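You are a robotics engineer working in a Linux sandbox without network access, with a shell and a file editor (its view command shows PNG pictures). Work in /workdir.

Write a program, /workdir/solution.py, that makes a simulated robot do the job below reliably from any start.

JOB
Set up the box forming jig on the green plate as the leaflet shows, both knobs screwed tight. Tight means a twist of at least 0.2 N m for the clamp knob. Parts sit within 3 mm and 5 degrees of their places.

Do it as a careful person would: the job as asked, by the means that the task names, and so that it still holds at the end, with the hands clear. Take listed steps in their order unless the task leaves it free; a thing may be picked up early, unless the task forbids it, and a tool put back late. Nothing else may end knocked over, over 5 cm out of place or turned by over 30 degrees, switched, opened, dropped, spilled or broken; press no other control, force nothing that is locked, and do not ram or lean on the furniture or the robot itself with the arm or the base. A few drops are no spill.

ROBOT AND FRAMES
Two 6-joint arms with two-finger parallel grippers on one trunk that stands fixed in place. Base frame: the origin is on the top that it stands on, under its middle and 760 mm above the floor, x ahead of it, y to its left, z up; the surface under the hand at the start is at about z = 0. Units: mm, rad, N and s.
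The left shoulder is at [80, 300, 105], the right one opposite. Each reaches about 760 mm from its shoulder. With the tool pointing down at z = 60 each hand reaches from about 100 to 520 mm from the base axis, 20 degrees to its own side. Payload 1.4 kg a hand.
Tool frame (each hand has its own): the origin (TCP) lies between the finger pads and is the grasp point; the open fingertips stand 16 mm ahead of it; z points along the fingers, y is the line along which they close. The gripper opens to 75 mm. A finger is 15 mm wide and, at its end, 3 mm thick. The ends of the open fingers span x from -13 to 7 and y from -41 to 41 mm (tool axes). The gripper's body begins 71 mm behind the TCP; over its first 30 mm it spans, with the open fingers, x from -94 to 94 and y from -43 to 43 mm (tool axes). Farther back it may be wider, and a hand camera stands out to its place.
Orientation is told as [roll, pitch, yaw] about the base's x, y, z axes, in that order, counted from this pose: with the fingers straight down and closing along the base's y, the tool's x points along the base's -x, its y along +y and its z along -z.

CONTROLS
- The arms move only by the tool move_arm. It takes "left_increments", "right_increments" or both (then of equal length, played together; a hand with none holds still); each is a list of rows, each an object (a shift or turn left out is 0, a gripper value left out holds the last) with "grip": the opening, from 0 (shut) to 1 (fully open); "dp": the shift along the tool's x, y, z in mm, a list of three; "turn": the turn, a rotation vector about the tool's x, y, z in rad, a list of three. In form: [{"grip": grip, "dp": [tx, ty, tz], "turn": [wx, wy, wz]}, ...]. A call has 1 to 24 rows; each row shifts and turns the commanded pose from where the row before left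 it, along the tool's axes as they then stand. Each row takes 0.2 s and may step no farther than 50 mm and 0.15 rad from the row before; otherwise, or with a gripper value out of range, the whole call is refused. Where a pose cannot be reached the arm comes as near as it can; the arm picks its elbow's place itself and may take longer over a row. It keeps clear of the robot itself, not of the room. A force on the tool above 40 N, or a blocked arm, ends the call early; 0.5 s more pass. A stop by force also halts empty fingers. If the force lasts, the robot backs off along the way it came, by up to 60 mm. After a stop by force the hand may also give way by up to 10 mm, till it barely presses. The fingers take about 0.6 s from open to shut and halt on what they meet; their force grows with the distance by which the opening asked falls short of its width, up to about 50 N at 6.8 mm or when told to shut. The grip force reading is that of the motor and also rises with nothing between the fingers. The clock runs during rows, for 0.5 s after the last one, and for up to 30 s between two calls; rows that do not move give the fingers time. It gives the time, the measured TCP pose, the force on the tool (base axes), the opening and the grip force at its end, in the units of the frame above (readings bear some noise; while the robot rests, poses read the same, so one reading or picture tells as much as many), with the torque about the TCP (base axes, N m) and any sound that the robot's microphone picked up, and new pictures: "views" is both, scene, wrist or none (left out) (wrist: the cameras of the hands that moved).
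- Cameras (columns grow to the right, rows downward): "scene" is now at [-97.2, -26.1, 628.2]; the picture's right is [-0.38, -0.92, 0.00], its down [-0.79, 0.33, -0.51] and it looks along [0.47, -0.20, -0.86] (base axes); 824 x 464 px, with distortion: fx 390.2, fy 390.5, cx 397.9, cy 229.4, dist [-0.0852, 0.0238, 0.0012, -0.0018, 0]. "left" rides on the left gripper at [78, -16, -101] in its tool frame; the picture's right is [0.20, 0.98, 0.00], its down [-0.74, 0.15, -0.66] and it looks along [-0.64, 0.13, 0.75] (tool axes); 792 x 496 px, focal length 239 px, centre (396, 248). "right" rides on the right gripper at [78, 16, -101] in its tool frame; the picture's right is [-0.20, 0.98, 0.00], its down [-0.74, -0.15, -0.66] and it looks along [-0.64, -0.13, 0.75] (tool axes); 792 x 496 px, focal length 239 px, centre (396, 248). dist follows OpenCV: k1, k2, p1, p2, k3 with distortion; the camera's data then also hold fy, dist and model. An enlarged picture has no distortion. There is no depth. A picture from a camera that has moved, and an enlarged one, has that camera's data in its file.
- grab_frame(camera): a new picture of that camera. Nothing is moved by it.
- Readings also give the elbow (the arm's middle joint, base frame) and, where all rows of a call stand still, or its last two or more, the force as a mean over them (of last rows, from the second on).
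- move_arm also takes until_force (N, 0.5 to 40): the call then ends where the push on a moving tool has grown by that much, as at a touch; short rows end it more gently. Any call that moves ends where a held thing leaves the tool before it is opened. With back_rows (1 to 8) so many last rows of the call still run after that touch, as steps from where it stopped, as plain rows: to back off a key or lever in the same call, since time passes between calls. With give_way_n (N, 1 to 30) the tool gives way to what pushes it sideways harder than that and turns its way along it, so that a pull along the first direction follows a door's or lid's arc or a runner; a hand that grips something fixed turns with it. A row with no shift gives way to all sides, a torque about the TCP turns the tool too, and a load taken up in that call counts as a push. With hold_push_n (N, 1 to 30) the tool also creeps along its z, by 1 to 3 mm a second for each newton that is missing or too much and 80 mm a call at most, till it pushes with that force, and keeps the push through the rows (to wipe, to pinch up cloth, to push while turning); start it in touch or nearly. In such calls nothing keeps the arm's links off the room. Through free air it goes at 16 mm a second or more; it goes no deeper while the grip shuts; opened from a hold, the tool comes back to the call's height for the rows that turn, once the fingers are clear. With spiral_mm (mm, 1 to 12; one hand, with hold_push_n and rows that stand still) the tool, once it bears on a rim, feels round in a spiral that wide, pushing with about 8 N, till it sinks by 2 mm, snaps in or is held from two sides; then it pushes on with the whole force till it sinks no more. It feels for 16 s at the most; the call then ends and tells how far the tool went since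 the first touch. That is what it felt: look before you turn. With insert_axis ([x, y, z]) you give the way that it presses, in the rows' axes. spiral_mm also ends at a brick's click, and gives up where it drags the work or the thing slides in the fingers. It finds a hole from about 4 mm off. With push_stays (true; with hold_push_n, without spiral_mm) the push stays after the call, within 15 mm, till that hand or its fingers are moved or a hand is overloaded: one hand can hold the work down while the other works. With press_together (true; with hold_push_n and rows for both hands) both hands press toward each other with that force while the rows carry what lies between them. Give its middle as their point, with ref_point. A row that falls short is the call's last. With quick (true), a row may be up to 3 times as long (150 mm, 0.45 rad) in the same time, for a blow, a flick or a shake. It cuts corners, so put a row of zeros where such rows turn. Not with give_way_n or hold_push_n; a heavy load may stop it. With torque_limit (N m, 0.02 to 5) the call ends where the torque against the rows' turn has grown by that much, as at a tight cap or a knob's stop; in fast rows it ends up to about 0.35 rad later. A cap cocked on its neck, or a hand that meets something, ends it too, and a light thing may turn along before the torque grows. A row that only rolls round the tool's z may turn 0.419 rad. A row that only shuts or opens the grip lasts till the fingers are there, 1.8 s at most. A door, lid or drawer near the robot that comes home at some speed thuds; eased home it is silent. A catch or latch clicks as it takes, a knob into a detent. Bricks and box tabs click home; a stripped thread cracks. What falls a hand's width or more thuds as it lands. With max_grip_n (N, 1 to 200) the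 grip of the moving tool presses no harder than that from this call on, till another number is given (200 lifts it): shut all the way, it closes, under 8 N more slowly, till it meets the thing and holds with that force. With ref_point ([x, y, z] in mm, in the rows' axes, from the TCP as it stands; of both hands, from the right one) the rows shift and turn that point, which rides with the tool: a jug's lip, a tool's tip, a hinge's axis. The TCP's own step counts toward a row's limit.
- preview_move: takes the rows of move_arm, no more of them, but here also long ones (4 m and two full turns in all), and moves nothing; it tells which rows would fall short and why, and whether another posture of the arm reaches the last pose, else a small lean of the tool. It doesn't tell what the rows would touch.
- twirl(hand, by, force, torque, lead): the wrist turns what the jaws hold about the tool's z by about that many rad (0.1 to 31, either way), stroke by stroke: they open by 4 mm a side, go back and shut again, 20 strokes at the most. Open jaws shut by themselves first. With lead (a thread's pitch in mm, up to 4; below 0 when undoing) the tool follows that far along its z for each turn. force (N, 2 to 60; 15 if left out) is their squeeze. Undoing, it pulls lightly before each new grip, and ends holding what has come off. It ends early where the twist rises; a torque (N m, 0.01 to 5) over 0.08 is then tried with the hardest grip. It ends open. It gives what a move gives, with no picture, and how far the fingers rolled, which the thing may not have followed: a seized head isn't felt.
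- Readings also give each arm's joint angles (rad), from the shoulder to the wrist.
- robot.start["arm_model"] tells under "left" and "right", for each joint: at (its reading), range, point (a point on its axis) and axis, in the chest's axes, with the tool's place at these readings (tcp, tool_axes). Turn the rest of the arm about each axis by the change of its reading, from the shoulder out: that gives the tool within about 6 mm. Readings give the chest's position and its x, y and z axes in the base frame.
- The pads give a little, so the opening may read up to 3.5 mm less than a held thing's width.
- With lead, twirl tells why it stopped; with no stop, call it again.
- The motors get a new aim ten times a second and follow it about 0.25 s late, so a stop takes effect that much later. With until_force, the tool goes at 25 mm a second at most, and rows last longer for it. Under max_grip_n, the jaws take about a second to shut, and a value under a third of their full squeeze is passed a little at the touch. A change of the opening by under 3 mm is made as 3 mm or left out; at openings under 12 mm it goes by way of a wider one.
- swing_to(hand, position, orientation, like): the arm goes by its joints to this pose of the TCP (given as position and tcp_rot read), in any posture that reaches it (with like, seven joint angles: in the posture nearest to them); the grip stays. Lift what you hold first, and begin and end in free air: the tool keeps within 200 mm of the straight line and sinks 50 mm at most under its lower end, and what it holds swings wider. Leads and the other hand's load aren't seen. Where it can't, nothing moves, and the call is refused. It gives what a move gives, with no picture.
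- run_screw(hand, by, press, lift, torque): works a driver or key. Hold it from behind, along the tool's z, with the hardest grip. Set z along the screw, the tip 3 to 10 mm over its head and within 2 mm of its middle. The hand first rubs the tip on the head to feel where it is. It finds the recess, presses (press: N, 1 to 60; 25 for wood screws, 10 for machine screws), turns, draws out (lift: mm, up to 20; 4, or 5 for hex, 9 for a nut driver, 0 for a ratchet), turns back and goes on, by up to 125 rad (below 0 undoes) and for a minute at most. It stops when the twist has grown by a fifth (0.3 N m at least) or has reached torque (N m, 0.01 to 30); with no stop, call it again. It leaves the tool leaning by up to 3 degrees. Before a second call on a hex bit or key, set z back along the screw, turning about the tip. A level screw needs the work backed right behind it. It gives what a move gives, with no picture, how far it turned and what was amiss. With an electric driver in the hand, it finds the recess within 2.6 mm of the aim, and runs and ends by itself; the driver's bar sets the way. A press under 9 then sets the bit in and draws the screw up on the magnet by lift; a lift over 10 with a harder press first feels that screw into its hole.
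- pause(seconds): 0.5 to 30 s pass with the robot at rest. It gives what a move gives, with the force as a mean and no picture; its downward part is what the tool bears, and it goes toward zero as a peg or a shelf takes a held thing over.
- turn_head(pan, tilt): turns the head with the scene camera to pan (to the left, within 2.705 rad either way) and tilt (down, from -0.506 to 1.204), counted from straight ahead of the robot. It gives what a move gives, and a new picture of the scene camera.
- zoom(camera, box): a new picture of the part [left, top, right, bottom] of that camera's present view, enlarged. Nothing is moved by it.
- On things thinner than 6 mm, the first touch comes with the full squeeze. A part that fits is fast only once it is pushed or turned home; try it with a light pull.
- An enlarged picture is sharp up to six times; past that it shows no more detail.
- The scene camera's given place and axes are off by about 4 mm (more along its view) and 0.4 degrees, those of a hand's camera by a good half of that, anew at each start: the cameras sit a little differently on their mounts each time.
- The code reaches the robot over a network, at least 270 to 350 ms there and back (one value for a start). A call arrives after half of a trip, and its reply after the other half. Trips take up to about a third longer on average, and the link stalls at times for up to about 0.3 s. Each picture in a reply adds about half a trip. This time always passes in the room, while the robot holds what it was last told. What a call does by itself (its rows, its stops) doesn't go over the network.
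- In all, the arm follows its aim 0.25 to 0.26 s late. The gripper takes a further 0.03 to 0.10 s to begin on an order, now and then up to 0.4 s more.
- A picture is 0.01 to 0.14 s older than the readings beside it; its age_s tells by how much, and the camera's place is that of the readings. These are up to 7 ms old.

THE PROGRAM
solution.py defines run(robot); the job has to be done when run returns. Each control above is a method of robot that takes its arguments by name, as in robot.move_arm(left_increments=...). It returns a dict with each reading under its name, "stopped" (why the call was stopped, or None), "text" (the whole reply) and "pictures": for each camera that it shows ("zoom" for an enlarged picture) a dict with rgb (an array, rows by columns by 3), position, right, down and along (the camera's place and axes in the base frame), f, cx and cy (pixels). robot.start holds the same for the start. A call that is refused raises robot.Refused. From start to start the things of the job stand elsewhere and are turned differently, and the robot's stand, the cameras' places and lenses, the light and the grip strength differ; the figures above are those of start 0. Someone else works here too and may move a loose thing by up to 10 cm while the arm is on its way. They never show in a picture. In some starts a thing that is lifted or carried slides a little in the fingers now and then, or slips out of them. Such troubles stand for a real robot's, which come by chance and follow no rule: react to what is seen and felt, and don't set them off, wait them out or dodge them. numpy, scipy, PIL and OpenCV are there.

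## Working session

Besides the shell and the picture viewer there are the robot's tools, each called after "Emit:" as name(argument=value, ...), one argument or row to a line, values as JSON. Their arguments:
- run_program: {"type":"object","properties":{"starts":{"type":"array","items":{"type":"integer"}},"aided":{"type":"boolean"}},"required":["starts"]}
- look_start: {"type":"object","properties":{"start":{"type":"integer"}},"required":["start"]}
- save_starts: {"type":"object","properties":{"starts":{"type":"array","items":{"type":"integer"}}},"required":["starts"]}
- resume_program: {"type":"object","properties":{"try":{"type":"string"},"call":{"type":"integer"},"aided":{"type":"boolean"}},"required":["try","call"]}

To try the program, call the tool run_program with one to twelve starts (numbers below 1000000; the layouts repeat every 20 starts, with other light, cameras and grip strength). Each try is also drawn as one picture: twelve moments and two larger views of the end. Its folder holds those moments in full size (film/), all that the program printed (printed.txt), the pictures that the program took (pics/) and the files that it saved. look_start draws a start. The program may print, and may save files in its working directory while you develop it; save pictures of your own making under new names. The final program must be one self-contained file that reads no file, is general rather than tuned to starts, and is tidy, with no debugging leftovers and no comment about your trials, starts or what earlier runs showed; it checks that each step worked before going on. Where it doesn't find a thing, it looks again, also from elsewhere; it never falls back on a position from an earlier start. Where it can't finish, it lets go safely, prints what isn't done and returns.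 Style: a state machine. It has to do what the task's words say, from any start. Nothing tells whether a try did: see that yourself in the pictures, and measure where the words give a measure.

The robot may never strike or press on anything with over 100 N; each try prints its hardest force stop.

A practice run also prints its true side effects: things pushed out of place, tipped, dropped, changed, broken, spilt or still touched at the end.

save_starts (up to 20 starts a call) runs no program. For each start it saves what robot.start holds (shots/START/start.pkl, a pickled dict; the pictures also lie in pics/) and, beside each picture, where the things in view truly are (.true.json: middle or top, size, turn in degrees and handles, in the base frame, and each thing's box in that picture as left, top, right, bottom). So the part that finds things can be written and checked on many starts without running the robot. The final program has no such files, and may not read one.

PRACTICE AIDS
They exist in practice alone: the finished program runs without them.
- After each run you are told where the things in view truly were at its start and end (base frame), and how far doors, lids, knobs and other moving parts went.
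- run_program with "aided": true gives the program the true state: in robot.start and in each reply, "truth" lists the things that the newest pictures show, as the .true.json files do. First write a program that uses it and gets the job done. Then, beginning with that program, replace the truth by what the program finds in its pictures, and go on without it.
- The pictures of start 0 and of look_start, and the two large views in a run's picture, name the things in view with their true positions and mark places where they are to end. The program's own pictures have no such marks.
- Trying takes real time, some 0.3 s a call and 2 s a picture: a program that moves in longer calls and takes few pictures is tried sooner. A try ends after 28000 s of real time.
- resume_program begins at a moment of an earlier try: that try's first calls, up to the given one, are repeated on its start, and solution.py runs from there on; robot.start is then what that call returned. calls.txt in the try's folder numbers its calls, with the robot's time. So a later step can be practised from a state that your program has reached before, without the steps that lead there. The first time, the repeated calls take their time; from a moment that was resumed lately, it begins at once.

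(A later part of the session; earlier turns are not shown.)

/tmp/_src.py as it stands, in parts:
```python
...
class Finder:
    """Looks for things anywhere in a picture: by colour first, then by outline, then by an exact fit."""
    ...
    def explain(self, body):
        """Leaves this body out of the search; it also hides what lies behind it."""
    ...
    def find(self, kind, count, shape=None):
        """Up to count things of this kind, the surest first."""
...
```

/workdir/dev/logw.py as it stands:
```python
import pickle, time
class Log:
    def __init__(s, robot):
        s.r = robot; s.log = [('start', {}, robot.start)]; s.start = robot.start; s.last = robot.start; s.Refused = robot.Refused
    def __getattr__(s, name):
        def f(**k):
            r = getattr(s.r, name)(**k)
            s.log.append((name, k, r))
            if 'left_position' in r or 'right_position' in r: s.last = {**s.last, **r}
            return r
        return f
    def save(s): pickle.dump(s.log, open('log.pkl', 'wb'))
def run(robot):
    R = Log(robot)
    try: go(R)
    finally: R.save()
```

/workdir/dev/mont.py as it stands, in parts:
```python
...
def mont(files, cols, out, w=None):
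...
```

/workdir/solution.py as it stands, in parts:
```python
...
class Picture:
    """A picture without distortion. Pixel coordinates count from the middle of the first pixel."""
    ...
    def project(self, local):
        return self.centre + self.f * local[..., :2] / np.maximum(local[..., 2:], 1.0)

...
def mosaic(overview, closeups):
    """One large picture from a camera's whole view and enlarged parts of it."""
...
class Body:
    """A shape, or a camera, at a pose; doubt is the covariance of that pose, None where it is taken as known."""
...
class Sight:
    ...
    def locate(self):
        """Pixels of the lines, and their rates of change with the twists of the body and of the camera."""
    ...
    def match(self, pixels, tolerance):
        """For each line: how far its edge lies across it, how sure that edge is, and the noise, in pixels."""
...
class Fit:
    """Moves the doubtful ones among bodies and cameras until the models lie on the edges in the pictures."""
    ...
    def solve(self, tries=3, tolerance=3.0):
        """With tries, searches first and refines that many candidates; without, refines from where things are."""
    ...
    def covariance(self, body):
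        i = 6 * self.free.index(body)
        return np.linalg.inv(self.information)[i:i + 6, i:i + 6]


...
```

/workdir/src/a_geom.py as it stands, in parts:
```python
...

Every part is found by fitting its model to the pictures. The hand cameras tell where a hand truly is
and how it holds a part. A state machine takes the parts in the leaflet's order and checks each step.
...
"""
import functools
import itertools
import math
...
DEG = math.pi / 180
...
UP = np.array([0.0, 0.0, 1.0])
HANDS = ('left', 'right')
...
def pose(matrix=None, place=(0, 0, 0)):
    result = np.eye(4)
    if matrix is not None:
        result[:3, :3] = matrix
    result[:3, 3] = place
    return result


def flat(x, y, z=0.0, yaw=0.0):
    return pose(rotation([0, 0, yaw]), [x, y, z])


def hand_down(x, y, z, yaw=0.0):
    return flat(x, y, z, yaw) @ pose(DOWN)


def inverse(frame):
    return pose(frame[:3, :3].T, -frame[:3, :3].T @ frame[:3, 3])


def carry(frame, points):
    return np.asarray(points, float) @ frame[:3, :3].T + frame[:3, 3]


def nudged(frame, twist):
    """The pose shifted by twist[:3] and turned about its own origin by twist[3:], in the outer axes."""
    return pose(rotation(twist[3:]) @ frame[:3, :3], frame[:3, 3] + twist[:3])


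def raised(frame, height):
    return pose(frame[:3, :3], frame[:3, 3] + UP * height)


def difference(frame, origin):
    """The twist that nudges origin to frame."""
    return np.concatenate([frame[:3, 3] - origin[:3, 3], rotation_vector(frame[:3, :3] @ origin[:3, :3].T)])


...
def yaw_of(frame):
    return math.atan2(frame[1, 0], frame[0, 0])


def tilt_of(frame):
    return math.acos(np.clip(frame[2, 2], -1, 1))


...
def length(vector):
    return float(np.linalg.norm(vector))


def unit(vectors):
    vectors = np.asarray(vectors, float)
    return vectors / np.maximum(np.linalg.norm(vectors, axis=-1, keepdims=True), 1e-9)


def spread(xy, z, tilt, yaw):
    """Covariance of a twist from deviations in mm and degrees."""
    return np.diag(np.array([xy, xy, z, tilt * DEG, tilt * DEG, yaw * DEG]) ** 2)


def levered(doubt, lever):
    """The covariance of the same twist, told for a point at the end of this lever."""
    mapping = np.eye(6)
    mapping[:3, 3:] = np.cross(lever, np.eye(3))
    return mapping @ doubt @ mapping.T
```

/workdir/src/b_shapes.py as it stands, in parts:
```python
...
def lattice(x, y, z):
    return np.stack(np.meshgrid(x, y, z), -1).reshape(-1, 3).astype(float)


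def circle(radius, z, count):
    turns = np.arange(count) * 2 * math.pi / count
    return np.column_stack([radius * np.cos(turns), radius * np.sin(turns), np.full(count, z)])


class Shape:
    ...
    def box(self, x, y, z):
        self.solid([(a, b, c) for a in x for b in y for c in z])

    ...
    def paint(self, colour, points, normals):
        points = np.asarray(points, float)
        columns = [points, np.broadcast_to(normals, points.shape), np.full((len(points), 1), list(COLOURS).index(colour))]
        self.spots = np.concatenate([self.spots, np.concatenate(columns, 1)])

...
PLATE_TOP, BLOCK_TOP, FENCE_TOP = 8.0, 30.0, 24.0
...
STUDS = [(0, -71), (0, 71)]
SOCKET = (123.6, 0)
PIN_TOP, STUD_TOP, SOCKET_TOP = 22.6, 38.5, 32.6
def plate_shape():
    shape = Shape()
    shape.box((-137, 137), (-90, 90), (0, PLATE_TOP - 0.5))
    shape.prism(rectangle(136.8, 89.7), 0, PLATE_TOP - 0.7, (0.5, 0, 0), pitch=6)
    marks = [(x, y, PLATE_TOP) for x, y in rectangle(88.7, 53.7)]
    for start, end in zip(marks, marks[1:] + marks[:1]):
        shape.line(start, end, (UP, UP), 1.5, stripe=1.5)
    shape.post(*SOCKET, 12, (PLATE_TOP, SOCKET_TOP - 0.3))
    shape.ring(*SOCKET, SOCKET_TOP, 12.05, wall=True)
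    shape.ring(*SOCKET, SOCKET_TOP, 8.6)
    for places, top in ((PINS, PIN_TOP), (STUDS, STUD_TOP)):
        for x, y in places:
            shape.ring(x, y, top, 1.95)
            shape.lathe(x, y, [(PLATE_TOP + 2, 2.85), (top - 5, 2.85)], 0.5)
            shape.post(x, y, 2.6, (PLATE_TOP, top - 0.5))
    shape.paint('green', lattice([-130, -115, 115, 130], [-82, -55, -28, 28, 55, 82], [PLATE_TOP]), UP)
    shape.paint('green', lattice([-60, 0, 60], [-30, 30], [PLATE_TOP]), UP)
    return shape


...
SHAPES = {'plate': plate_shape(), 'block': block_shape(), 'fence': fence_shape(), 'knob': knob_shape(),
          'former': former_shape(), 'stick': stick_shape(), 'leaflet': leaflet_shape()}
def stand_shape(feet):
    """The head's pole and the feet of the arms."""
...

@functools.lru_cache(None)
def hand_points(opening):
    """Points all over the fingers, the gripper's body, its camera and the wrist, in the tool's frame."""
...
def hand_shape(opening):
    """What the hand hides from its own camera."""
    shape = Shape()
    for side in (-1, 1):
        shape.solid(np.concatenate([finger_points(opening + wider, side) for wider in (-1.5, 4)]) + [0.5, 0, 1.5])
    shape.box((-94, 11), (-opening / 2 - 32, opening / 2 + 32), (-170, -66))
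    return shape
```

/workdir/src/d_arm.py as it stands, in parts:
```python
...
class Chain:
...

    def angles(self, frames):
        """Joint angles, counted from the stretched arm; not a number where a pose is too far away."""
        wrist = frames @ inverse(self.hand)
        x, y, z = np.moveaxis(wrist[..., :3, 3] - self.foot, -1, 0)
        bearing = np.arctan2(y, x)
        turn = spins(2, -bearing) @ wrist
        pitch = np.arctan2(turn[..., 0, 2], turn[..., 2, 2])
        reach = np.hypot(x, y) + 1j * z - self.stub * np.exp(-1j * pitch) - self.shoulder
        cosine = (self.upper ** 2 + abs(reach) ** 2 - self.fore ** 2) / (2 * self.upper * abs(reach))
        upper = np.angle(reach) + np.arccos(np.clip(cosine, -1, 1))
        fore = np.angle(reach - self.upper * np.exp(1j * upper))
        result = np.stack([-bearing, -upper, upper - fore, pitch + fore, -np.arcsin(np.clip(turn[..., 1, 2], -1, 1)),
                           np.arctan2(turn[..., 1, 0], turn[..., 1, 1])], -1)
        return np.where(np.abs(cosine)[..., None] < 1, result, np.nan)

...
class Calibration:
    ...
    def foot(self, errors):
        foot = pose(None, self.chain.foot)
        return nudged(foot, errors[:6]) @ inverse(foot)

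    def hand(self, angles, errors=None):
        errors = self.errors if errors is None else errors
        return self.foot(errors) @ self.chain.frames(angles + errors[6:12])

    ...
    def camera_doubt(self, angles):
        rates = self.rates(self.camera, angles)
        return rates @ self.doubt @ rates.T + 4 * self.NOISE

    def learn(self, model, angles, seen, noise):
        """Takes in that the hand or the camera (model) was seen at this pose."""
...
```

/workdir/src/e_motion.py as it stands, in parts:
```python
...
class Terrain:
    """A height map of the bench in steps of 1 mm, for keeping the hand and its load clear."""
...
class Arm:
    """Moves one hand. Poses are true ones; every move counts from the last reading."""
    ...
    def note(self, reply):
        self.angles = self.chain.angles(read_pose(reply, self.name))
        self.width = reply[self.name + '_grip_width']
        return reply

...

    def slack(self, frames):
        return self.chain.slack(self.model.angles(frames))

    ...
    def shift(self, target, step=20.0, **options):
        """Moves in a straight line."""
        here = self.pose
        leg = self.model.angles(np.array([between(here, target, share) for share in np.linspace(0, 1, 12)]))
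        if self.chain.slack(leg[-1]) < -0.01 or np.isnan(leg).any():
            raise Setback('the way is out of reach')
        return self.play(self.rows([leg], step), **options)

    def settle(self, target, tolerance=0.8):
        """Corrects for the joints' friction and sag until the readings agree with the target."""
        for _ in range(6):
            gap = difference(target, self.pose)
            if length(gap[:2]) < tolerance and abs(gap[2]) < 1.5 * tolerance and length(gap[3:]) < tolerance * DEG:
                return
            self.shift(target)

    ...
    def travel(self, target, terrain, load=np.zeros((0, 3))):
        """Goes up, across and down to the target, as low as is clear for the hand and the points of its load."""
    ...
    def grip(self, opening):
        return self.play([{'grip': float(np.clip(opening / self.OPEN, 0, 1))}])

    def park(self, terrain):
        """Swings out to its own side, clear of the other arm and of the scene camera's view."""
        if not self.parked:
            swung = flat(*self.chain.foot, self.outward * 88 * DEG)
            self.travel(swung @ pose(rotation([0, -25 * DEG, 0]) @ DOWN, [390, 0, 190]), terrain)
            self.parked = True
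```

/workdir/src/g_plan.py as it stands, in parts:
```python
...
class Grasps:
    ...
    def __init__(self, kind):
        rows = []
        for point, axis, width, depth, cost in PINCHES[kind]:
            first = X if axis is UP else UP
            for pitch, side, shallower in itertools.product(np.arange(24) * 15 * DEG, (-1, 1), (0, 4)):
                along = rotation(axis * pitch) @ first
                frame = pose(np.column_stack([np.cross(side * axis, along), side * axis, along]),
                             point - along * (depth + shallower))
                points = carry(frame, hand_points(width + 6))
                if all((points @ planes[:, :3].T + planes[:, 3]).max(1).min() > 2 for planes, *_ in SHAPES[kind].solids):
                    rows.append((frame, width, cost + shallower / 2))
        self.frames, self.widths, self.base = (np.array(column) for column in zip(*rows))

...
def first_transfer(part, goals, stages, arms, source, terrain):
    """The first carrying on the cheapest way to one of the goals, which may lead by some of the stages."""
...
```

```bash
cd /workdir && python - <<'E'
p='/workdir/src/b_shapes.py'; s=open(p).read()
s=s.replace('''    shape.paint('green', lattice([-60, 0, 60], [-30, 30], [PLATE_TOP]), UP)
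''','''    shape.paint('green', lattice([-60, 0, 60], [-30, 30], [PLATE_TOP]), UP)
    shape.paint('yellow', circle(10.3, SOCKET_TOP, 10) + [*SOCKET, 0], UP)
''')
s=s.replace('@functools.lru_cache(None)\n','')
open(p,'w').write(s)
p='/workdir/src/a_geom.py'; s=open(p).read(); s=s.replace('import functools\n',''); open(p,'w').write(s)
p='/workdir/src/g_plan.py'; s=open(p).read()
s=s.replace("first = X if axis is UP else UP\n","first, hand = X if axis is UP else UP, hand_points(width + 6)\n").replace("carry(frame, hand_points(width + 6))","carry(frame, hand)")
open(p,'w').write(s)
p='/workdir/src/e_motion.py'; s=open(p).read()
s=s.replace('''    def slack(self, frames):''','''    def picture(self):
        picture = Picture(self.robot.grab_frame(camera=self.name)['pictures'][self.name])
        self.angles = self.chain.angles(picture.told @ inverse(self.model.mount))
        return picture

    def slack(self, frames):''')
open(p,'w').write(s)
E
cat > src/h_bench.py <<'E'


# ---------------------------------------------------------------- what is where

class Part(Body):
    def __init__(self, kind, frame):
        super().__init__(SHAPES[kind], frame)
        self.kind = kind


class Slot:
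    """A place in the jig, in the plate's frame. A part enters it at this height above its seat, in any of some turns."""

    def __init__(self, kind, frame, entry, turns):
        self.kind, self.frame, self.entry, self.turns = kind, frame, entry, turns
        self.part, self.done = None, False

    def poses(self, plate):
        return [plate.pose @ self.frame @ flat(0, 0, 0, 2 * math.pi * i / self.turns) for i in range(self.turns)]


def leaflet_slots():
    """The places of the parts, in the leaflet's order."""
    corners = ((87, 52), (-87, 52), (-87, -52), (87, -52))
    return [*(Slot('block', flat(*xy, PLATE_TOP, i * math.pi / 2), PIN_TOP - PLATE_TOP, 1) for i, xy in enumerate(corners)),
            *(Slot('fence', flat(*xy, PLATE_TOP), STUD_TOP - PLATE_TOP, 2) for xy in STUDS),
            *(Slot('knob', flat(*xy, PLATE_TOP + FENCE_TOP), STUD_TOP - PLATE_TOP - FENCE_TOP, 24) for xy in STUDS),
            Slot('former', flat(0, 0, PLATE_TOP), BLOCK_TOP, 2),
            Slot('stick', flat(*SOCKET, PLATE_TOP), SOCKET_TOP - PLATE_TOP, 24)]


class Bench:
    """The plate, the parts and the obstacles as they were last seen."""

    def __init__(self, robot, arms):
        self.robot, self.arms = robot, arms
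        self.slots, self.loose, self.plate = leaflet_slots(), [], None
        self.fixed = [Body(stand_shape([arm.chain.foot for arm in arms]), np.eye(4))]

    def jig(self):
        return [self.plate] + [slot.part for slot in self.slots if slot.part] if self.plate else []

    def terrain(self, without=None, low=None):
        return Terrain([body for body in self.fixed + self.jig() + self.loose if body is not without], low)

    def scene(self, pan, tilt, aims):
        """A large picture from the head, sharpest round these points."""
        overview = self.robot.turn_head(pan=pan, tilt=tilt)['pictures']['scene']
        whole = Picture(overview)
        half = whole.size / 4.9
        middles = np.clip(whole.project(carry(inverse(whole.told), aims)), half, whole.size - half)
        boxes = [np.concatenate([middle - half, middle + half]).tolist() for middle in middles]
        return mosaic(overview, [self.robot.zoom(camera='scene', box=box)['pictures']['zoom'] for box in boxes])

    def survey(self):
        for arm in self.arms:
            arm.park(self.terrain())
        picture = self.scene(-0.3, 1.0, [(280, y, 10) for y in (130, -150, -430)])
        camera = Body(None, picture.told)
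        finder = Finder(picture, camera)
        for body in self.fixed + [arm.body() for arm in self.arms]:
            finder.explain(body)
        if self.plate is None:
            self.plate = finder.find('plate', 1)[0]
            self.fixed += finder.find('leaflet', 1)
        Fit([(picture, camera)], self.jig(), {camera: spread(4, 6, 0.4, 0.4), self.plate: spread(10, 0.05, 0.01, 2)}).solve(0)
        for body in self.jig():
            finder.explain(body)
        self.loose = []
        for kind in ('former', 'stick', 'block', 'fence', 'knob'):
            count = sum(slot.kind == kind and not slot.part for slot in self.slots)
            self.loose += [Part(kind, body.pose) for body in finder.find(kind, count)]

    def look(self, arm, focus=None, doubt=None):
        """Fits what a hand's camera shows; gives the mapping from the bench's poses to where that arm takes them to be."""
        picture, mount = arm.picture(), arm.model.lens()
        riders = [Body(hand_shape(arm.width), inverse(mount))]
        if arm.load:
            self.examine(arm, picture, riders)
            riders.append(Body(arm.load.shape, inverse(mount) @ arm.load.pose))
        camera = Body(None, arm.model.camera(arm.angles))
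        views, bodies = [(picture, camera)], self.jig() + self.loose
        near = [body for body in self.loose if length(body.pose[:3, 3] - arm.pose[:3, 3]) < 200]
        doubts = {camera: arm.model.camera_doubt(arm.angles)}
        rough = Fit(views, [body for body in self.jig() + near], dict(doubts), bodies, riders)
        doubts.update({body: spread(2.5, 2, 2, 3) for body in near})
        doubts.update({body: spread(0.5, 0.2, 0.2, 0.7) for body in self.jig()[1:]})
        if focus:
            doubts[focus] = doubt
        fine = Fit(views, self.jig() + near, doubts, bodies, riders)
        rough.solve()
        fine.solve(0)
        self.fit = fine
        support, seen = fine.support(self.plate)
        if support > 0.45 and seen > 60:
            arm.model.learn(arm.model.camera, arm.angles, camera.pose, fine.covariance(camera))
        for body, origin in zip(fine.free[1:], fine.origin[1:]):
            support, seen = fine.support(body)
            if support < 0.5 or seen < 20:
                body.pose = origin
        return arm.model.camera(arm.angles) @ inverse(camera.pose)

    def examine(self, arm, picture, riders):
        """Finds how the part lies in the hand. Poses here are in the tool's frame."""
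        load, camera = arm.load, Body(None, arm.model.lens())
        load.pose = inverse(arm.grasp)
        doubt = np.diag(np.array([3, 1.2, 3, 1.2 * DEG, 5 * DEG, 1.2 * DEG]) ** 2)
        self.held = Fit([(picture, camera)], [load], {load: levered(doubt, load.pose[:3, 3])}, (), riders).solve()
E
cat > dev/exp5.py <<'E'
np.set_printoptions(linewidth=200, suppress=True, precision=1)
KIND={'jig plate':'plate','corner block':'block','side fence':'fence','former block':'former','clamp knob':'knob','creasing stick':'stick','jig leaflet':'leaflet'}
def dg(t): return np.concatenate([t[:3], t[3:] / DEG])
N=[0]
def snap(*fits):
    pic = fits[0].views[0][0]; im = cv2.resize(pic.rgb[..., ::-1], None, fx=2, fy=2, interpolation=cv2.INTER_CUBIC).copy()
    for fit in fits:
        for s in fit.sights:
            px = s.locate()[0]; sure = s.match(px, 0.5)[1]
            for p, u in zip(px, sure):
                cv2.circle(im, tuple((((p + 0.5) * 2 - 0.5) * 16).round().astype(int)), 14, (0, 255, 0) if u > 0.5 else (0, 0, 255), -1, cv2.LINE_AA, 4)
    N[0] += 1; cv2.imwrite('v%03d.jpg' % N[0], im); return N[0]
def go(R):
    arms = [Arm(R, h) for h in HANDS]
    for a in arms: a.load = None
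    B = Bench(R, arms); B.survey()
    print('plate', B.plate.pose[:3, 3], yaw_of(B.plate.pose) / DEG, [(p.kind, p.pose[:3, 3]) for p in B.loose])
    for a in arms:
        d = B.plate.pose[:2, 3] - a.chain.foot[:2]; b = math.atan2(d[1], d[0]); c = a.chain.foot[:2] + min(length(d), 390) * unit(d)
        for yaw in (0, -0.8 * a.outward):
            a.travel(hand_down(c[0], c[1], 95, b + yaw), B.terrain()); C = B.look(a); print('cal', snap(B.fit), B.fit.support(B.plate))
        a.park(B.terrain())
    while True:
        slots = [s for s in B.slots if not s.part]
        if not slots: break
        kind = slots[0].kind; t0 = time.time()
        goals = [(f, s) for s in slots if s.kind == kind for f in s.poses(B.plate)]
        T = min((first_transfer(p, goals, [], arms, B.terrain(p, p), B.terrain(p)) for p in B.loose if p.kind == kind), key=lambda t: t.cost)
        a, part = T.arm, T.part
        print('==', kind, a.name, 'cost %.1f' % T.cost, T.width, 'steep', math.acos(-T.grasp[2, 2]) / DEG, 'plan %.1fs' % (time.time() - t0), 'call', len(R.log))
        if T.cost == np.inf: break
        for o in arms:
            if o is not a: o.park(B.terrain())
        a.grip(T.width + 11)
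        tool = part.pose @ T.grasp
        a.travel(raised(tool, 40), B.terrain()); 
        for h in (30, 0):
            C = B.look(a, part, spread(3, 3, 4, 5)); tool = C @ part.pose @ T.grasp
            print('pick', snap(B.fit), B.fit.support(part), dg(difference(tool, a.pose)), part.pose[:3, 3], tilt_of(part.pose) / DEG)
            a.settle(raised(tool, h), 1.0)
        r = a.grip(0); print('width', a.width, r[a.name + '_grasp_force'], dg(difference(tool, a.pose)))
        B.loose.remove(part); a.load, a.grasp = Part(kind, inverse(T.grasp)), T.grasp
        a.shift(raised(a.pose, 40))
        entry = T.slot.entry
        a.travel(raised(T.target, entry + 10) @ T.grasp, B.terrain(), carry(a.load.pose, part.shape.corners))
        for i in range(3):
            C = B.look(a); goal = lambda h: C @ raised(T.target, h) @ inverse(a.load.pose)
            print('aim', snap(B.fit, B.held), B.fit.support(B.plate), B.held.support(), 'slip', dg(difference(a.load.pose, inverse(T.grasp))), 'off', dg(difference(inverse(C) @ a.pose @ a.load.pose, T.target)))
            a.settle(goal(entry + 4), 0.6)
        for h in (entry - 7, 0, -2):
            r = a.shift(goal(h), step=4.0); print('down', h, r['stopped'], dg(difference(inverse(C) @ a.pose @ a.load.pose, T.target)), r[a.name + '_ft_force'])
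        C = B.look(a); print('in', snap(B.fit, B.held), dg(difference(inverse(C) @ a.pose @ a.load.pose, T.target)))
        if kind == 'knob':
            r = R.twirl(hand=a.name, by=20, lead=1.0, torque=0.3); a.note(r); print(r['text'][:1500])
        a.grip(T.width + 11); a.load = None
        a.shift(raised(a.pose, 35))
        part.pose = T.target; T.slot.part = part
        B.look(a, part, spread(3, 6, 5, 5)); print('seat', snap(B.fit), B.fit.support(part), dg(difference(part.pose, T.target)))
    for a in arms: a.park(B.terrain())
E
python - <<'E'
p='/workdir/src/d_arm.py'; s=open(p).read()
s=s.replace('''    def angles(self, frames):
        """The motor''','''    def lens(self):
        return nudged(self.mount, self.errors[12:])

    def angles(self, frames):
        """The motor''')
open(p,'w').write(s)
p='/workdir/src/h_bench.py'; s=open(p).read()
s=s.replace('dict(doubts), bodies, riders)','dict(doubts), others, riders)').replace('doubts, bodies, riders)','doubts, others, riders)').replace('''        doubts = {camera: arm''','''        others = [body for body in self.loose if body not in near]
        doubts = {camera: arm''')
open(p,'w').write(s)
E
cat src/[a-h]_*.py dev/logw.py dev/exp5.py > solution.py
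```

```text
(no output)
```

Emit:
run_program(
  starts=[1],
  aided=true,
)

```text
start 1: the program crashed; ended at 413 s after 215 calls; force stops 0; side effects: none; picture: runs/009_start1/film.png
truly, at the start (base frame, mm): jig plate middle [290.0, -55.0, 19.0], turned -90.0 degrees; corner block middle [187.0, 241.0, 23.0], turned -76.0 degrees; corner block middle [194.0, 126.0, 23.0], turned -121.0 degrees; corner block middle [293.0, 248.0, 23.0], turned 175.0 degrees; corner block middle [286.0, 149.0, 23.0], turned -90.0 degrees; side fence middle [344.0, 185.0, 20.0], turned -90.0 degrees; side fence middle [397.0, 185.0, 20.0], turned -90.0 degrees; former block middle [362.0, -360.0, 34.0], turned 116.0 degrees; creasing stick middle [213.0, -347.0, 59.0], turned -90.0 degrees; clamp knob middle [213.0, -241.0, 19.0], turned -90.0 degrees; clamp knob middle [242.0, -289.0, 19.0], turned 123.0 degrees; front wall middle [392.0, 358.0, 20.0], turned to 13.0 degrees (shut 90.0, open 0.0); far front hook tab middle [405.0, 350.0, 12.0], turned to -0.0 degrees (shut 90.0, open 0.0); far front hook tab middle [476.0, 292.0, 26.0], turned to 20.0 degrees (shut 90.0, open 0.0); near lid corner tab middle [393.0, 349.0, 3.0], turned to 0.0 degrees (shut 90.0, open 0.0); near lid corner tab middle [384.0, 345.0, 2.0], turned to 0.0 degrees (shut 90.0, open 0.0)
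truly, at the end (base frame, mm): jig plate middle [290.0, -55.0, 19.0], turned -90.0 degrees; corner block middle [237.0, -143.0, 23.0], turned -180.0 degrees; corner block middle [341.0, -141.0, 23.0], turned -90.0 degrees; corner block middle [237.0, 31.0, 23.0], turned 89.0 degrees; corner block middle [342.0, 32.0, 23.0], turned 1.0 degrees; side fence middle [362.0, -55.0, 20.0], turned -90.0 degrees; side fence middle [219.0, -55.0, 20.0], turned -90.0 degrees; former block middle [362.0, -360.0, 34.0], turned 116.0 degrees; creasing stick middle [213.0, -347.0, 59.0], turned -90.0 degrees; clamp knob middle [228.0, -85.0, 46.0], turned 144.0 degrees; clamp knob middle [242.0, -289.0, 19.0], turned 123.0 degrees; jig former board middle [310.0, -295.0, 14.0], turned -90.0 degrees; jig block board middle [305.0, 185.0, 4.0], turned -90.0 degrees; jig leaflet middle [515.0, 20.0, 133.0], turned -90.0 degrees; far lid corner tab middle [251.0, 525.0, 1.0], turned to 0.0 degrees (shut 90.0, open 0.0); far lid corner tab middle [269.0, 531.0, 4.0], turned to 0.0 degrees (shut 90.0, open 0.0)
truly, parts that move: front wall turns from 90 (shut) to 0 (open) degrees: 13 at the start, 13 to 13 on the way, 13 at the end; far front hook tab turns from 90 (shut) to 0 (open) degrees: -0 at the start, -0 to -0 on the way, -0 at the end; far front hook tab turns from 90 (shut) to 0 (open) degrees: 20 at the start, 20 to 20 on the way, 20 at the end; near lid corner tab turns from 90 (shut) to 0 (open) degrees: 0 at the start, 0 to 0 on the way, 0 at the end; near lid corner tab turns from 90 (shut) to 0 (open) degrees: 0 at the start, 0 to 0 on the way, 0 at the end; far lid side flap turns from 90 (shut) to 0 (open) degrees: 88.7 at the start, 88.7 to 88.7 on the way, 88.7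 at the end; near lid side flap turns from 90 (shut) to 0 (open) degrees: 88.7 at the start, 88.7 to 88.7 on the way, 88.7 at the end; far lid corner tab turns from 90 (shut) to 0 (open) degrees: 0 at the start, 0 to 0 on the way, 0 at the end
.900000000000006)) slip [ 1.1  0.6 -0.2 -0.3  1.8  0.3] off [ 2.2 -3.3 10.8 -2.2 -1.3 -0.5]
down -0.5 None [ 0.7 -0.3  9.1  0.7 -0.4 -0.1] [-0.2, 0.6, 5.7]
down 0 None [ 0.7 -0.2  8.6  0.6 -0.6 -0.2] [-0.1, -0.1, 11.2]
down -2 None [ 0.6 -0.   7.9  0.1 -0.8 -0.2] [-1.7, -2.2, 17.1]
in 52 [-0.   0.5  8.7  0.6 -0.4  0.1]
t: 406.8
left_position: [76.5, 688.9, 193.7]
left_tcp_rot: [-0.005, -0.44, 1.594]
left_ft_force: [-1.4, 0.7, 0.1]
left_mean force: [0.1, 0.1, -0.22]
left_wrist_torque: [0.02, -0.04, 0.01]
left_grip_width: 40.7
left_grasp_force: 0.0
left_joint angles: [-1.525, 0.244, 0.0, 1.292, 1.166, 1.595, 0.063]
left_elbow: [64.2, 383.8, 361.0]
right_position: [221.0, -57.5, 60.7]
right_tcp_rot: [-0.033, 0.033, -1.232]
right_ft_force: [-0.1, 0.5, -0.1]
right_mean force: [-0.48, -0.12, -0.29]
right_wrist_torque: [0.02, -0.04, 0.01]
right_grip_width: 0.0
right_grasp_force: 26.6
right_joint angles: [0.826, 0.03, 0.0, 2.061, 1.065, 1.527, 2.056]
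right_elbow: [79.0, -279.9, 369.0]
chest position: [0.1, 0.1, 105.0]
chest axes: [[1.0, 0.0, 0.0], [0.0, 1.0, 0.0], [0.0, 0.0, 1.0]]
head pan, tilt: [-0.302, 1.0]
fingers rolled: 2.793
strokes: 2
stopped: the grip shut on nothing
seat 53 (np.float64(0.19822002464266583), np.float64(65.60000000000001)) [0. 0. 0. 0. 0. 0.]
== knob right cost 0.7 26 steep 0.0 plan 0.3s call 214
Traceback (most recent call last):
  File "solution.py", line 1313, in run
    try: go(R)
         ~~^^^
  File "solution.py", line 1350, in go
    a.travel(raised(tool, 40), B.terrain());
    ~~~~~~~~^^^^^^^^^^^^^^^^^^^^^^^^^^^^^^^
  File "solution.py", line 955, in travel
    if legs and self.play(self.rows(legs, 40.0))['stopped']:
                ~~~~~~~~~^^^^^^^^^^^^^^^^^^^^^^^
  File "solution.py", line 894, in play
    reply = self.note(self.robot.move_arm(**{self.name + '_increments': rows[i:i + 24]}, **options))
                      ~~~~~~~~~~~~~~~~~~~^^^^^^^^^^^^^^^^^^^^^^^^^^^^^^^^^^^^^^^^^^^^^^^^^^^^^^^^^^
  File "solution.py", line 1305, in f
    r = getattr(s.r, name)(**k)
Refused: row 1 steps farther than a row can; nothing moved
```

```bash
cd /workdir && sed -e 's/np.float64(\([0-9]*\.[0-9]\{0,2\}\)[0-9]*)/\1/g' runs/009_start1/printed.txt | head -110 | cut -c1-190
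```

```text
plate [285.5 -56.8  -0.1] -90.48097631939468 [('former', array([ 355.4, -363.3,    6.2])), ('stick', array([ 215.1, -357.6,    2.5])), ('block', array([186.2, 240.8,   6. ])), ('block', arra
cal 1 (0.76, 524.0)
cal 2 (0.78, 529.5)
cal 3 (0.73, 601.5)
cal 4 (0.74, 463.5)
== block left cost 0.0 44 steep 0.0 plan 0.7s call 21
pick 5 (0.82, 117.30) [  0.9  -2.4 -41.1   2.4   0.3   0.3] [291.3 246.8   7.4] 1.0069507060159655
pick 6 (0.82, 117.30) [ -0.7  -0.4 -29.8   0.7  -0.2   0.1] [291.2 247.1   7.8] 1.1943500340818372
width 43.6 57.8 [ 0.5  0.4  0.2 -0.4 -0.2  0.2]
aim 7 (0.59, 293.5) (0.81, 95.30) slip [-0.5 -0.5  0.2  0.8  0.7 -0.8] off [ 0.4 -1.  28.7  0.6  0.4  1.2]
aim 8 (0.57, 279.0) (0.79, 93.30) slip [-0.3 -0.5  0.2  0.8  0.8 -0.8] off [ 0.4 -0.4 18.1 -0.  -0.1 -0.1]
aim 9 (0.57, 278.0) (0.79, 93.30) slip [-0.1 -0.4  0.2  0.8  0.7 -0.8] off [ 0.5 -0.4 18.2 -0.1 -0.1 -0.1]
down 7.600000000000001 None [ 0.8  0.4 10.  -0.3 -0.2 -0.1] [0.4, -0.3, 1.1]
down 0 None [-0.   0.7 -0.7  0.1  0.1  0.1] [-2.6, 4.4, 0.0]
down -2 None [-0.7 -0.2 -0.5  0.1  0.   0.1] [-0.4, 1.0, 2.3]
in 10 [-0.5 -0.4 -0.3  0.  -0.1 -0.1]
seat 11 (0.84, 117.30) [-0.6 -0.2 -0.1  0.2  0.1 -0.6]
== block right cost 0.2 44 steep 0.0 plan 0.5s call 42
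pick 12 (0.75, 139.10) [ -4.    0.1 -41.6  -1.3   1.1   0.1] [191.  125.5   8.5] 0.7154465312949567
pick 13 (0.76, 139.10) [  0.4  -1.1 -29.3  -0.4  -0.1   0. ] [190.8 125.3   8.4] 0.536158142552395
width 43.1 58.4 [0.6 0.5 1.9 0.3 0.2 0. ]
aim 14 (0.75, 346.0) (0.79, 125.10) slip [-1.5  0.5 -0.9 -0.3 -0.2 -0.6] off [ 2.3 -0.9 27.7  0.9 -0.8  0.7]
aim 15 (0.79, 318.5) (0.78, 125.10) slip [-1.7  0.2 -1.3 -0.3 -0.2 -0.6] off [-0.3 -0.1 18.5  0.1  0.2  0. ]
aim 16 (0.79, 318.5) (0.78, 125.10) slip [-1.7  0.2 -1.3 -0.2 -0.1 -0.6] off [-0.3 -0.1 18.5  0.   0.2 -0.1]
down 7.600000000000001 None [ 1.8  0.3 10.2 -0.1 -0.5 -0.1] [-1.1, 0.3, -0.2]
down 0 None [-0.1  0.3 -0.5 -0.1  0.   0.3] [-1.7, -0.4, 0.6]
down -2 None [ 0.8 -0.6 -0.7  0.1 -0.1 -0.1] [-3.3, -1.5, 0.8]
in 17 [-0.8  0.7 -0.6  0.1  0.6  0.3]
seat 18 (0.75, 139.10) [-0.7  1.  -0.6  1.1 -0.4  0.5]
== block left cost 0.5 44 steep 15.000000000000018 plan 0.3s call 69
pick 19 (0.82, 139.10) [  1.    1.1 -39.1  -0.8   1.7   1. ] [283.1 148.1   8.2] 0.26522689453093534
pick 20 (0.82, 139.10) [  1.1   0.8 -29.3  -0.6  -0.1   0.5] [283.  148.4   8.1] 0.2589980150114772
width 43.1 57.8 [-0.3 -0.2  0.4  0.4 -0.   0.1]
aim 21 (0.76, 251.0) (0.81, 120.60) slip [-1.2 -0.4  0.8  0.7 -0.6  0.4] off [ 3.  -0.3 29.1 -0.7 -0.9 -0.6]
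aim 22 (0.78, 221.5) (0.80, 121.30) slip [-1.2 -0.1  0.6  0.5 -0.7  0.5] off [-1.  -0.6 17.6  0.2  0.1 -0.2]
aim 23 (0.78, 221.5) (0.81, 121.30) slip [-1.1 -0.1  0.5  0.5 -0.7  0.5] off [-0.9  0.1 17.8  0.3  0.2 -0.3]
down 7.600000000000001 None [ 0.3 -1.3 11.1 -0.2 -0.4  0.1] [3.2, -1.9, 0.8]
down 0 None [ 0.5 -0.2  2.1 -0.2 -0.3 -0. ] [1.6, -1.6, 0.5]
down -2 None [ 0.4  0.4 -1.4 -0.1 -0.2  0. ] [-0.8, 1.4, 0.5]
in 24 [-0.4  0.1  0.9  0.  -1.3 -0.1]
seat 25 (0.81, 139.10) [-0.7  0.4 -0.3  0.3 -0.2  0.2]
== block left cost 0.5 44 steep 14.999999999999995 plan 0.2s call 97
pick 26 (0.73, 133.5) [ -2.7   2.1 -40.2   1.2   0.9  -0.5] [184.9 240.9   9.1] 0.9810631018842408
pick 27 (0.75, 134.90) [  0.8   0.4 -29.7   0.1  -0.1   0.2] [184.8 241.4   9. ] 1.0090204949955652
width 43.1 57.9 [ 0.2 -0.8  1.3 -0.  -0.   0.1]
aim 28 (0.80, 314.5) (0.79, 129.60) slip [ 0.7 -0.1 -1.7  0.3 -0.5  0.5] off [ 0.6 -0.3 25.4  0.7  0.7 -0.1]
aim 29 (0.81, 311.0) (0.79, 130.10) slip [ 0.7 -0.2 -1.8  0.3 -0.5  0.5] off [-0.4 -0.7 17.9  0.1 -0.2 -0.1]
aim 30 (0.81, 311.0) (0.79, 130.10) slip [ 0.7 -0.4 -1.9  0.4 -0.5  0.6] off [-1.1 -0.4 19.3 -0.1  0.1 -0. ]
down 7.600000000000001 None [-0.3  0.1  8.7 -0.  -0.   0. ] [-0.5, 0.4, 0.7]
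down 0 None [ 0.1 -0.1 -0.1  0.2 -0.  -0.2] [1.2, -2.1, 2.4]
down -2 None [-0.3 -0.  -0.2  0.2 -0.  -0.1] [-0.9, -0.3, 1.4]
in 31 [-0.5 -0.9 -0.1 -0.1  0.  -0. ]
seat 32 (0.80, 127.2) [-0.3 -0.8  0.3  0.3  0.1 -0.1]
== fence left cost 0.3 30 steep 0.0 plan 0.4s call 127
pick 33 (0.84, 145.0) [ -0.1  -0.5 -40.2  -0.4   0.2  -0. ] [395.1 183.    7.9] 0.7859498018129893
pick 34 (0.84, 145.0) [ -0.3   0.2 -30.5   0.1   0.5  -0. ] [395.1 182.8   7.8] 0.6225243197300402
width 29.7 57.9 [-0.4  1.   1.   0.1  0.  -0.1]
aim 35 (0.79, 237.5) (0.83, 113.0) slip [ 1.4 -0.2 -1.6 -0.2  0.2  0. ] off [-0.4 -1.3 43.3  0.1 -0.6 -0.2]
aim 36 (0.80, 231.5) (0.82, 113.0) slip [ 1.4 -0.2 -1.6 -0.2  0.3  0. ] off [-0.6 -0.3 34.   0.3 -0.3 -0.3]
aim 37 (0.81, 230.5) (0.83, 113.0) slip [ 1.4 -0.3 -1.6 -0.2  0.3  0. ] off [ 1.1 -0.2 34.7 -0.1 -0.   0.2]
down 23.5 None [ 0.4 -0.3 26.5 -0.2 -0.1  0. ] [0.4, -1.7, -2.0]
down 0 None [ 0.1 -1.1  2.2 -0.6 -0.3 -0.1] [0.7, -0.2, -0.8]
down -2 None [ 0.1 -0.  -0.6 -0.1 -0.1 -0.3] [0.0, 1.1, 0.0]
in 38 [ 0.6 -0.1 -0.2 -0.2  0.2 -0.2]
seat 39 (0.84, 142.0) [ 0.6 -0.1 -0.1 -0.2 -0.2 -0.2]
== fence left cost 0.6 30 steep 14.999999999999995 plan 0.2s call 155
pick 40 (0.85, 145.0) [ -0.7  -0.1 -41.9  -0.6   0.1  -0.7] [342.2 183.1   7.6] 0.4325956624772108
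pick 41 (0.85, 145.0) [  0.3   0.9 -29.6   0.1   0.4   0.2] [342.1 183.2   7.4] 0.44384713529334396
width 29.7 57.4 [ 0.1 -0.1  1.   0.2 -0.3  0.2]
aim 42 (0.76, 217.0) (0.83, 121.0) slip [ 0.4 -0.8 -2.1  0.4  0.6 -0.3] off [-0.8  2.1 45.2  1.2  0.3  0.1]
aim 43 (0.79, 204.5) (0.84, 121.0) slip [ 0.1 -0.5 -1.3 -0.1  0.3  0. ] off [-0.1 -1.6 33.2 -0.4 -0.4 -0.2]
aim 44 (0.79, 205.5) (0.84, 122.0) slip [ 0.1 -0.5 -0.8  0.   0.3 -0.1] off [ 0.6 -0.1 33.8 -0.2  0.1 -0.2]
down 23.5 None [-0.9  0.6 21.6  0.2  0.5  0.1] [1.9, -1.5, -1.5]
down 0 None [-0.9 -0.8  2.1 -0.1 -0.1 -0.2] [0.9, -0.8, 0.5]
down -2 None [ 0.2 -0.2  0.2 -0.3 -0.2  0.1] [0.5, -1.3, -0.8]
in 45 [ 0.5 -0.2  0.3 -0.2  0.2  0.2]
seat 46 (0.84, 139.6) [ 0.5 -0.5 -0.2 -0.3  0.5  0.1]
== knob right cost 0.0 26 steep 0.0 plan 1.2s call 182
pick 47 (0.74, 65.60) [  0.2   3.9 -39.2   0.6   0.5   1.8] [ 206.6 -241.7    8.5] 1.8919002092751278
pick 48 (0.74, 67.6) [  0.3  -0.1 -28.5   1.   -0.7   0.5] [ 206.4 -241.1    9.3] 2.284359230490171
width 26.0 57.8 [-0.   0.2  0.1  0.2 -0.2 -0.1]
aim 49 (0.79, 215.5) (0.65, 59.90) slip [ 0.5  0.7 -0.9 -0.6  2.  -0.2] off [ 1.9 -0.5 21.7 -1.6 -0.4 -0.4]
aim 50 (0.80, 199.5) (0.52, 57.90) slip [-1.8 -0.1  0.9 -0.2 -0.8 -0.1] off [-0.6  3.1  7.5  2.4  1.   0.4]
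aim 51 (0.80, 202.5) (0.55, 59.90) slip [ 1.1  0.6 -0.2 -0.3  1.8  0.3] off [ 2.2 -3.3 10.8 -2.2 -1.3 -0.5]
down -0.5 None [ 0.7 -0.3  9.1  0.7 -0.4 -0.1] [-0.2, 0.6, 5.7]
down 0 None [ 0.7 -0.2  8.6  0.6 -0.6 -0.2] [-0.1, -0.1, 11.2]
down -2 None [ 0.6 -0.   7.9  0.1 -0.8 -0.2] [-1.7, -2.2, 17.1]
in 52 [-0.   0.5  8.7  0.6 -0.4  0.1]
t: 406.8
left_position: [76.5, 688.9, 193.7]
left_tcp_rot: [-0.005, -0.44, 1.594]
left_ft_force: [-1.4, 0.7, 0.1]
left_mean force: [0.1, 0.1, -0.22]
left_wrist_torque: [0.02, -0.04, 0.01]
left_grip_width: 40.7
left_grasp_force: 0.0
left_joint angles: [-1.525, 0.244, 0.0, 1.292, 1.166, 1.595, 0.063]
left_elbow: [64.2, 383.8, 361.0]
right_position: [221.0, -57.5, 60.7]
right_tcp_rot: [-0.033, 0.033, -1.232]
right_ft_force: [-0.1, 0.5, -0.1]
right_mean force: [-0.48, -0.12, -0.29]
right_wrist_torque: [0.02, -0.04, 0.01]
right_grip_width: 0.0
right_grasp_force: 26.6
right_joint angles: [0.826, 0.03, 0.0, 2.061, 1.065, 1.527, 2.056]
right_elbow: [79.0, -279.9, 369.0]
chest position: [0.1, 0.1, 105.0]
chest axes: [[1.0, 0.0, 0.0], [0.0, 1.0, 0.0], [0.0, 0.0, 1.0]]
head pan, tilt: [-0.302, 1.0]
```

```bash
cd /workdir && cat dev/mont.py; cat > dev/m.py <<'E'
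import sys,cv2,glob,numpy as np
sys.path.insert(0,'/workdir/dev')
from mont import mont
# m.py run cols x0,y0,x1,y1 n n n
d=glob.glob('/workdir/runs/%s*'%sys.argv[1])[0]; box=[int(v) for v in sys.argv[3].split(',')]
ims=[cv2.imread(d+'/v%03d.jpg'%int(n))[box[1]:box[3],box[0]:box[2]] for n in sys.argv[4:]]
c=int(sys.argv[2]); s=min(1,1500/(c*ims[0].shape[1]))
mont([cv2.resize(i,None,fx=s,fy=s,interpolation=cv2.INTER_AREA) for i in ims],c,'/workdir/out/a.png')
E
python dev/m.py 009 2 400,200,1150,750 9 49 51 52
```

```text
import sys, cv2, numpy as np
def mont(files, cols, out, w=None):
    ims=[cv2.imread(f) if isinstance(f,str) else f for f in files]
    if w: ims=[cv2.resize(i,(w,int(i.shape[0]*w/i.shape[1])),interpolation=cv2.INTER_AREA) for i in ims]
    H=max(i.shape[0] for i in ims); W=max(i.shape[1] for i in ims)
    rows=(len(ims)+cols-1)//cols
    M=np.zeros((rows*H,cols*W,3),np.uint8)
    for k,i in enumerate(ims):
        r,c=divmod(k,cols); M[r*H:r*H+i.shape[0],c*W:c*W+i.shape[1]]=i
    cv2.imwrite(out,M)
if __name__=='__main__':
    mont(sys.argv[4:],int(sys.argv[2]),sys.argv[1],int(sys.argv[3]) or None)
```

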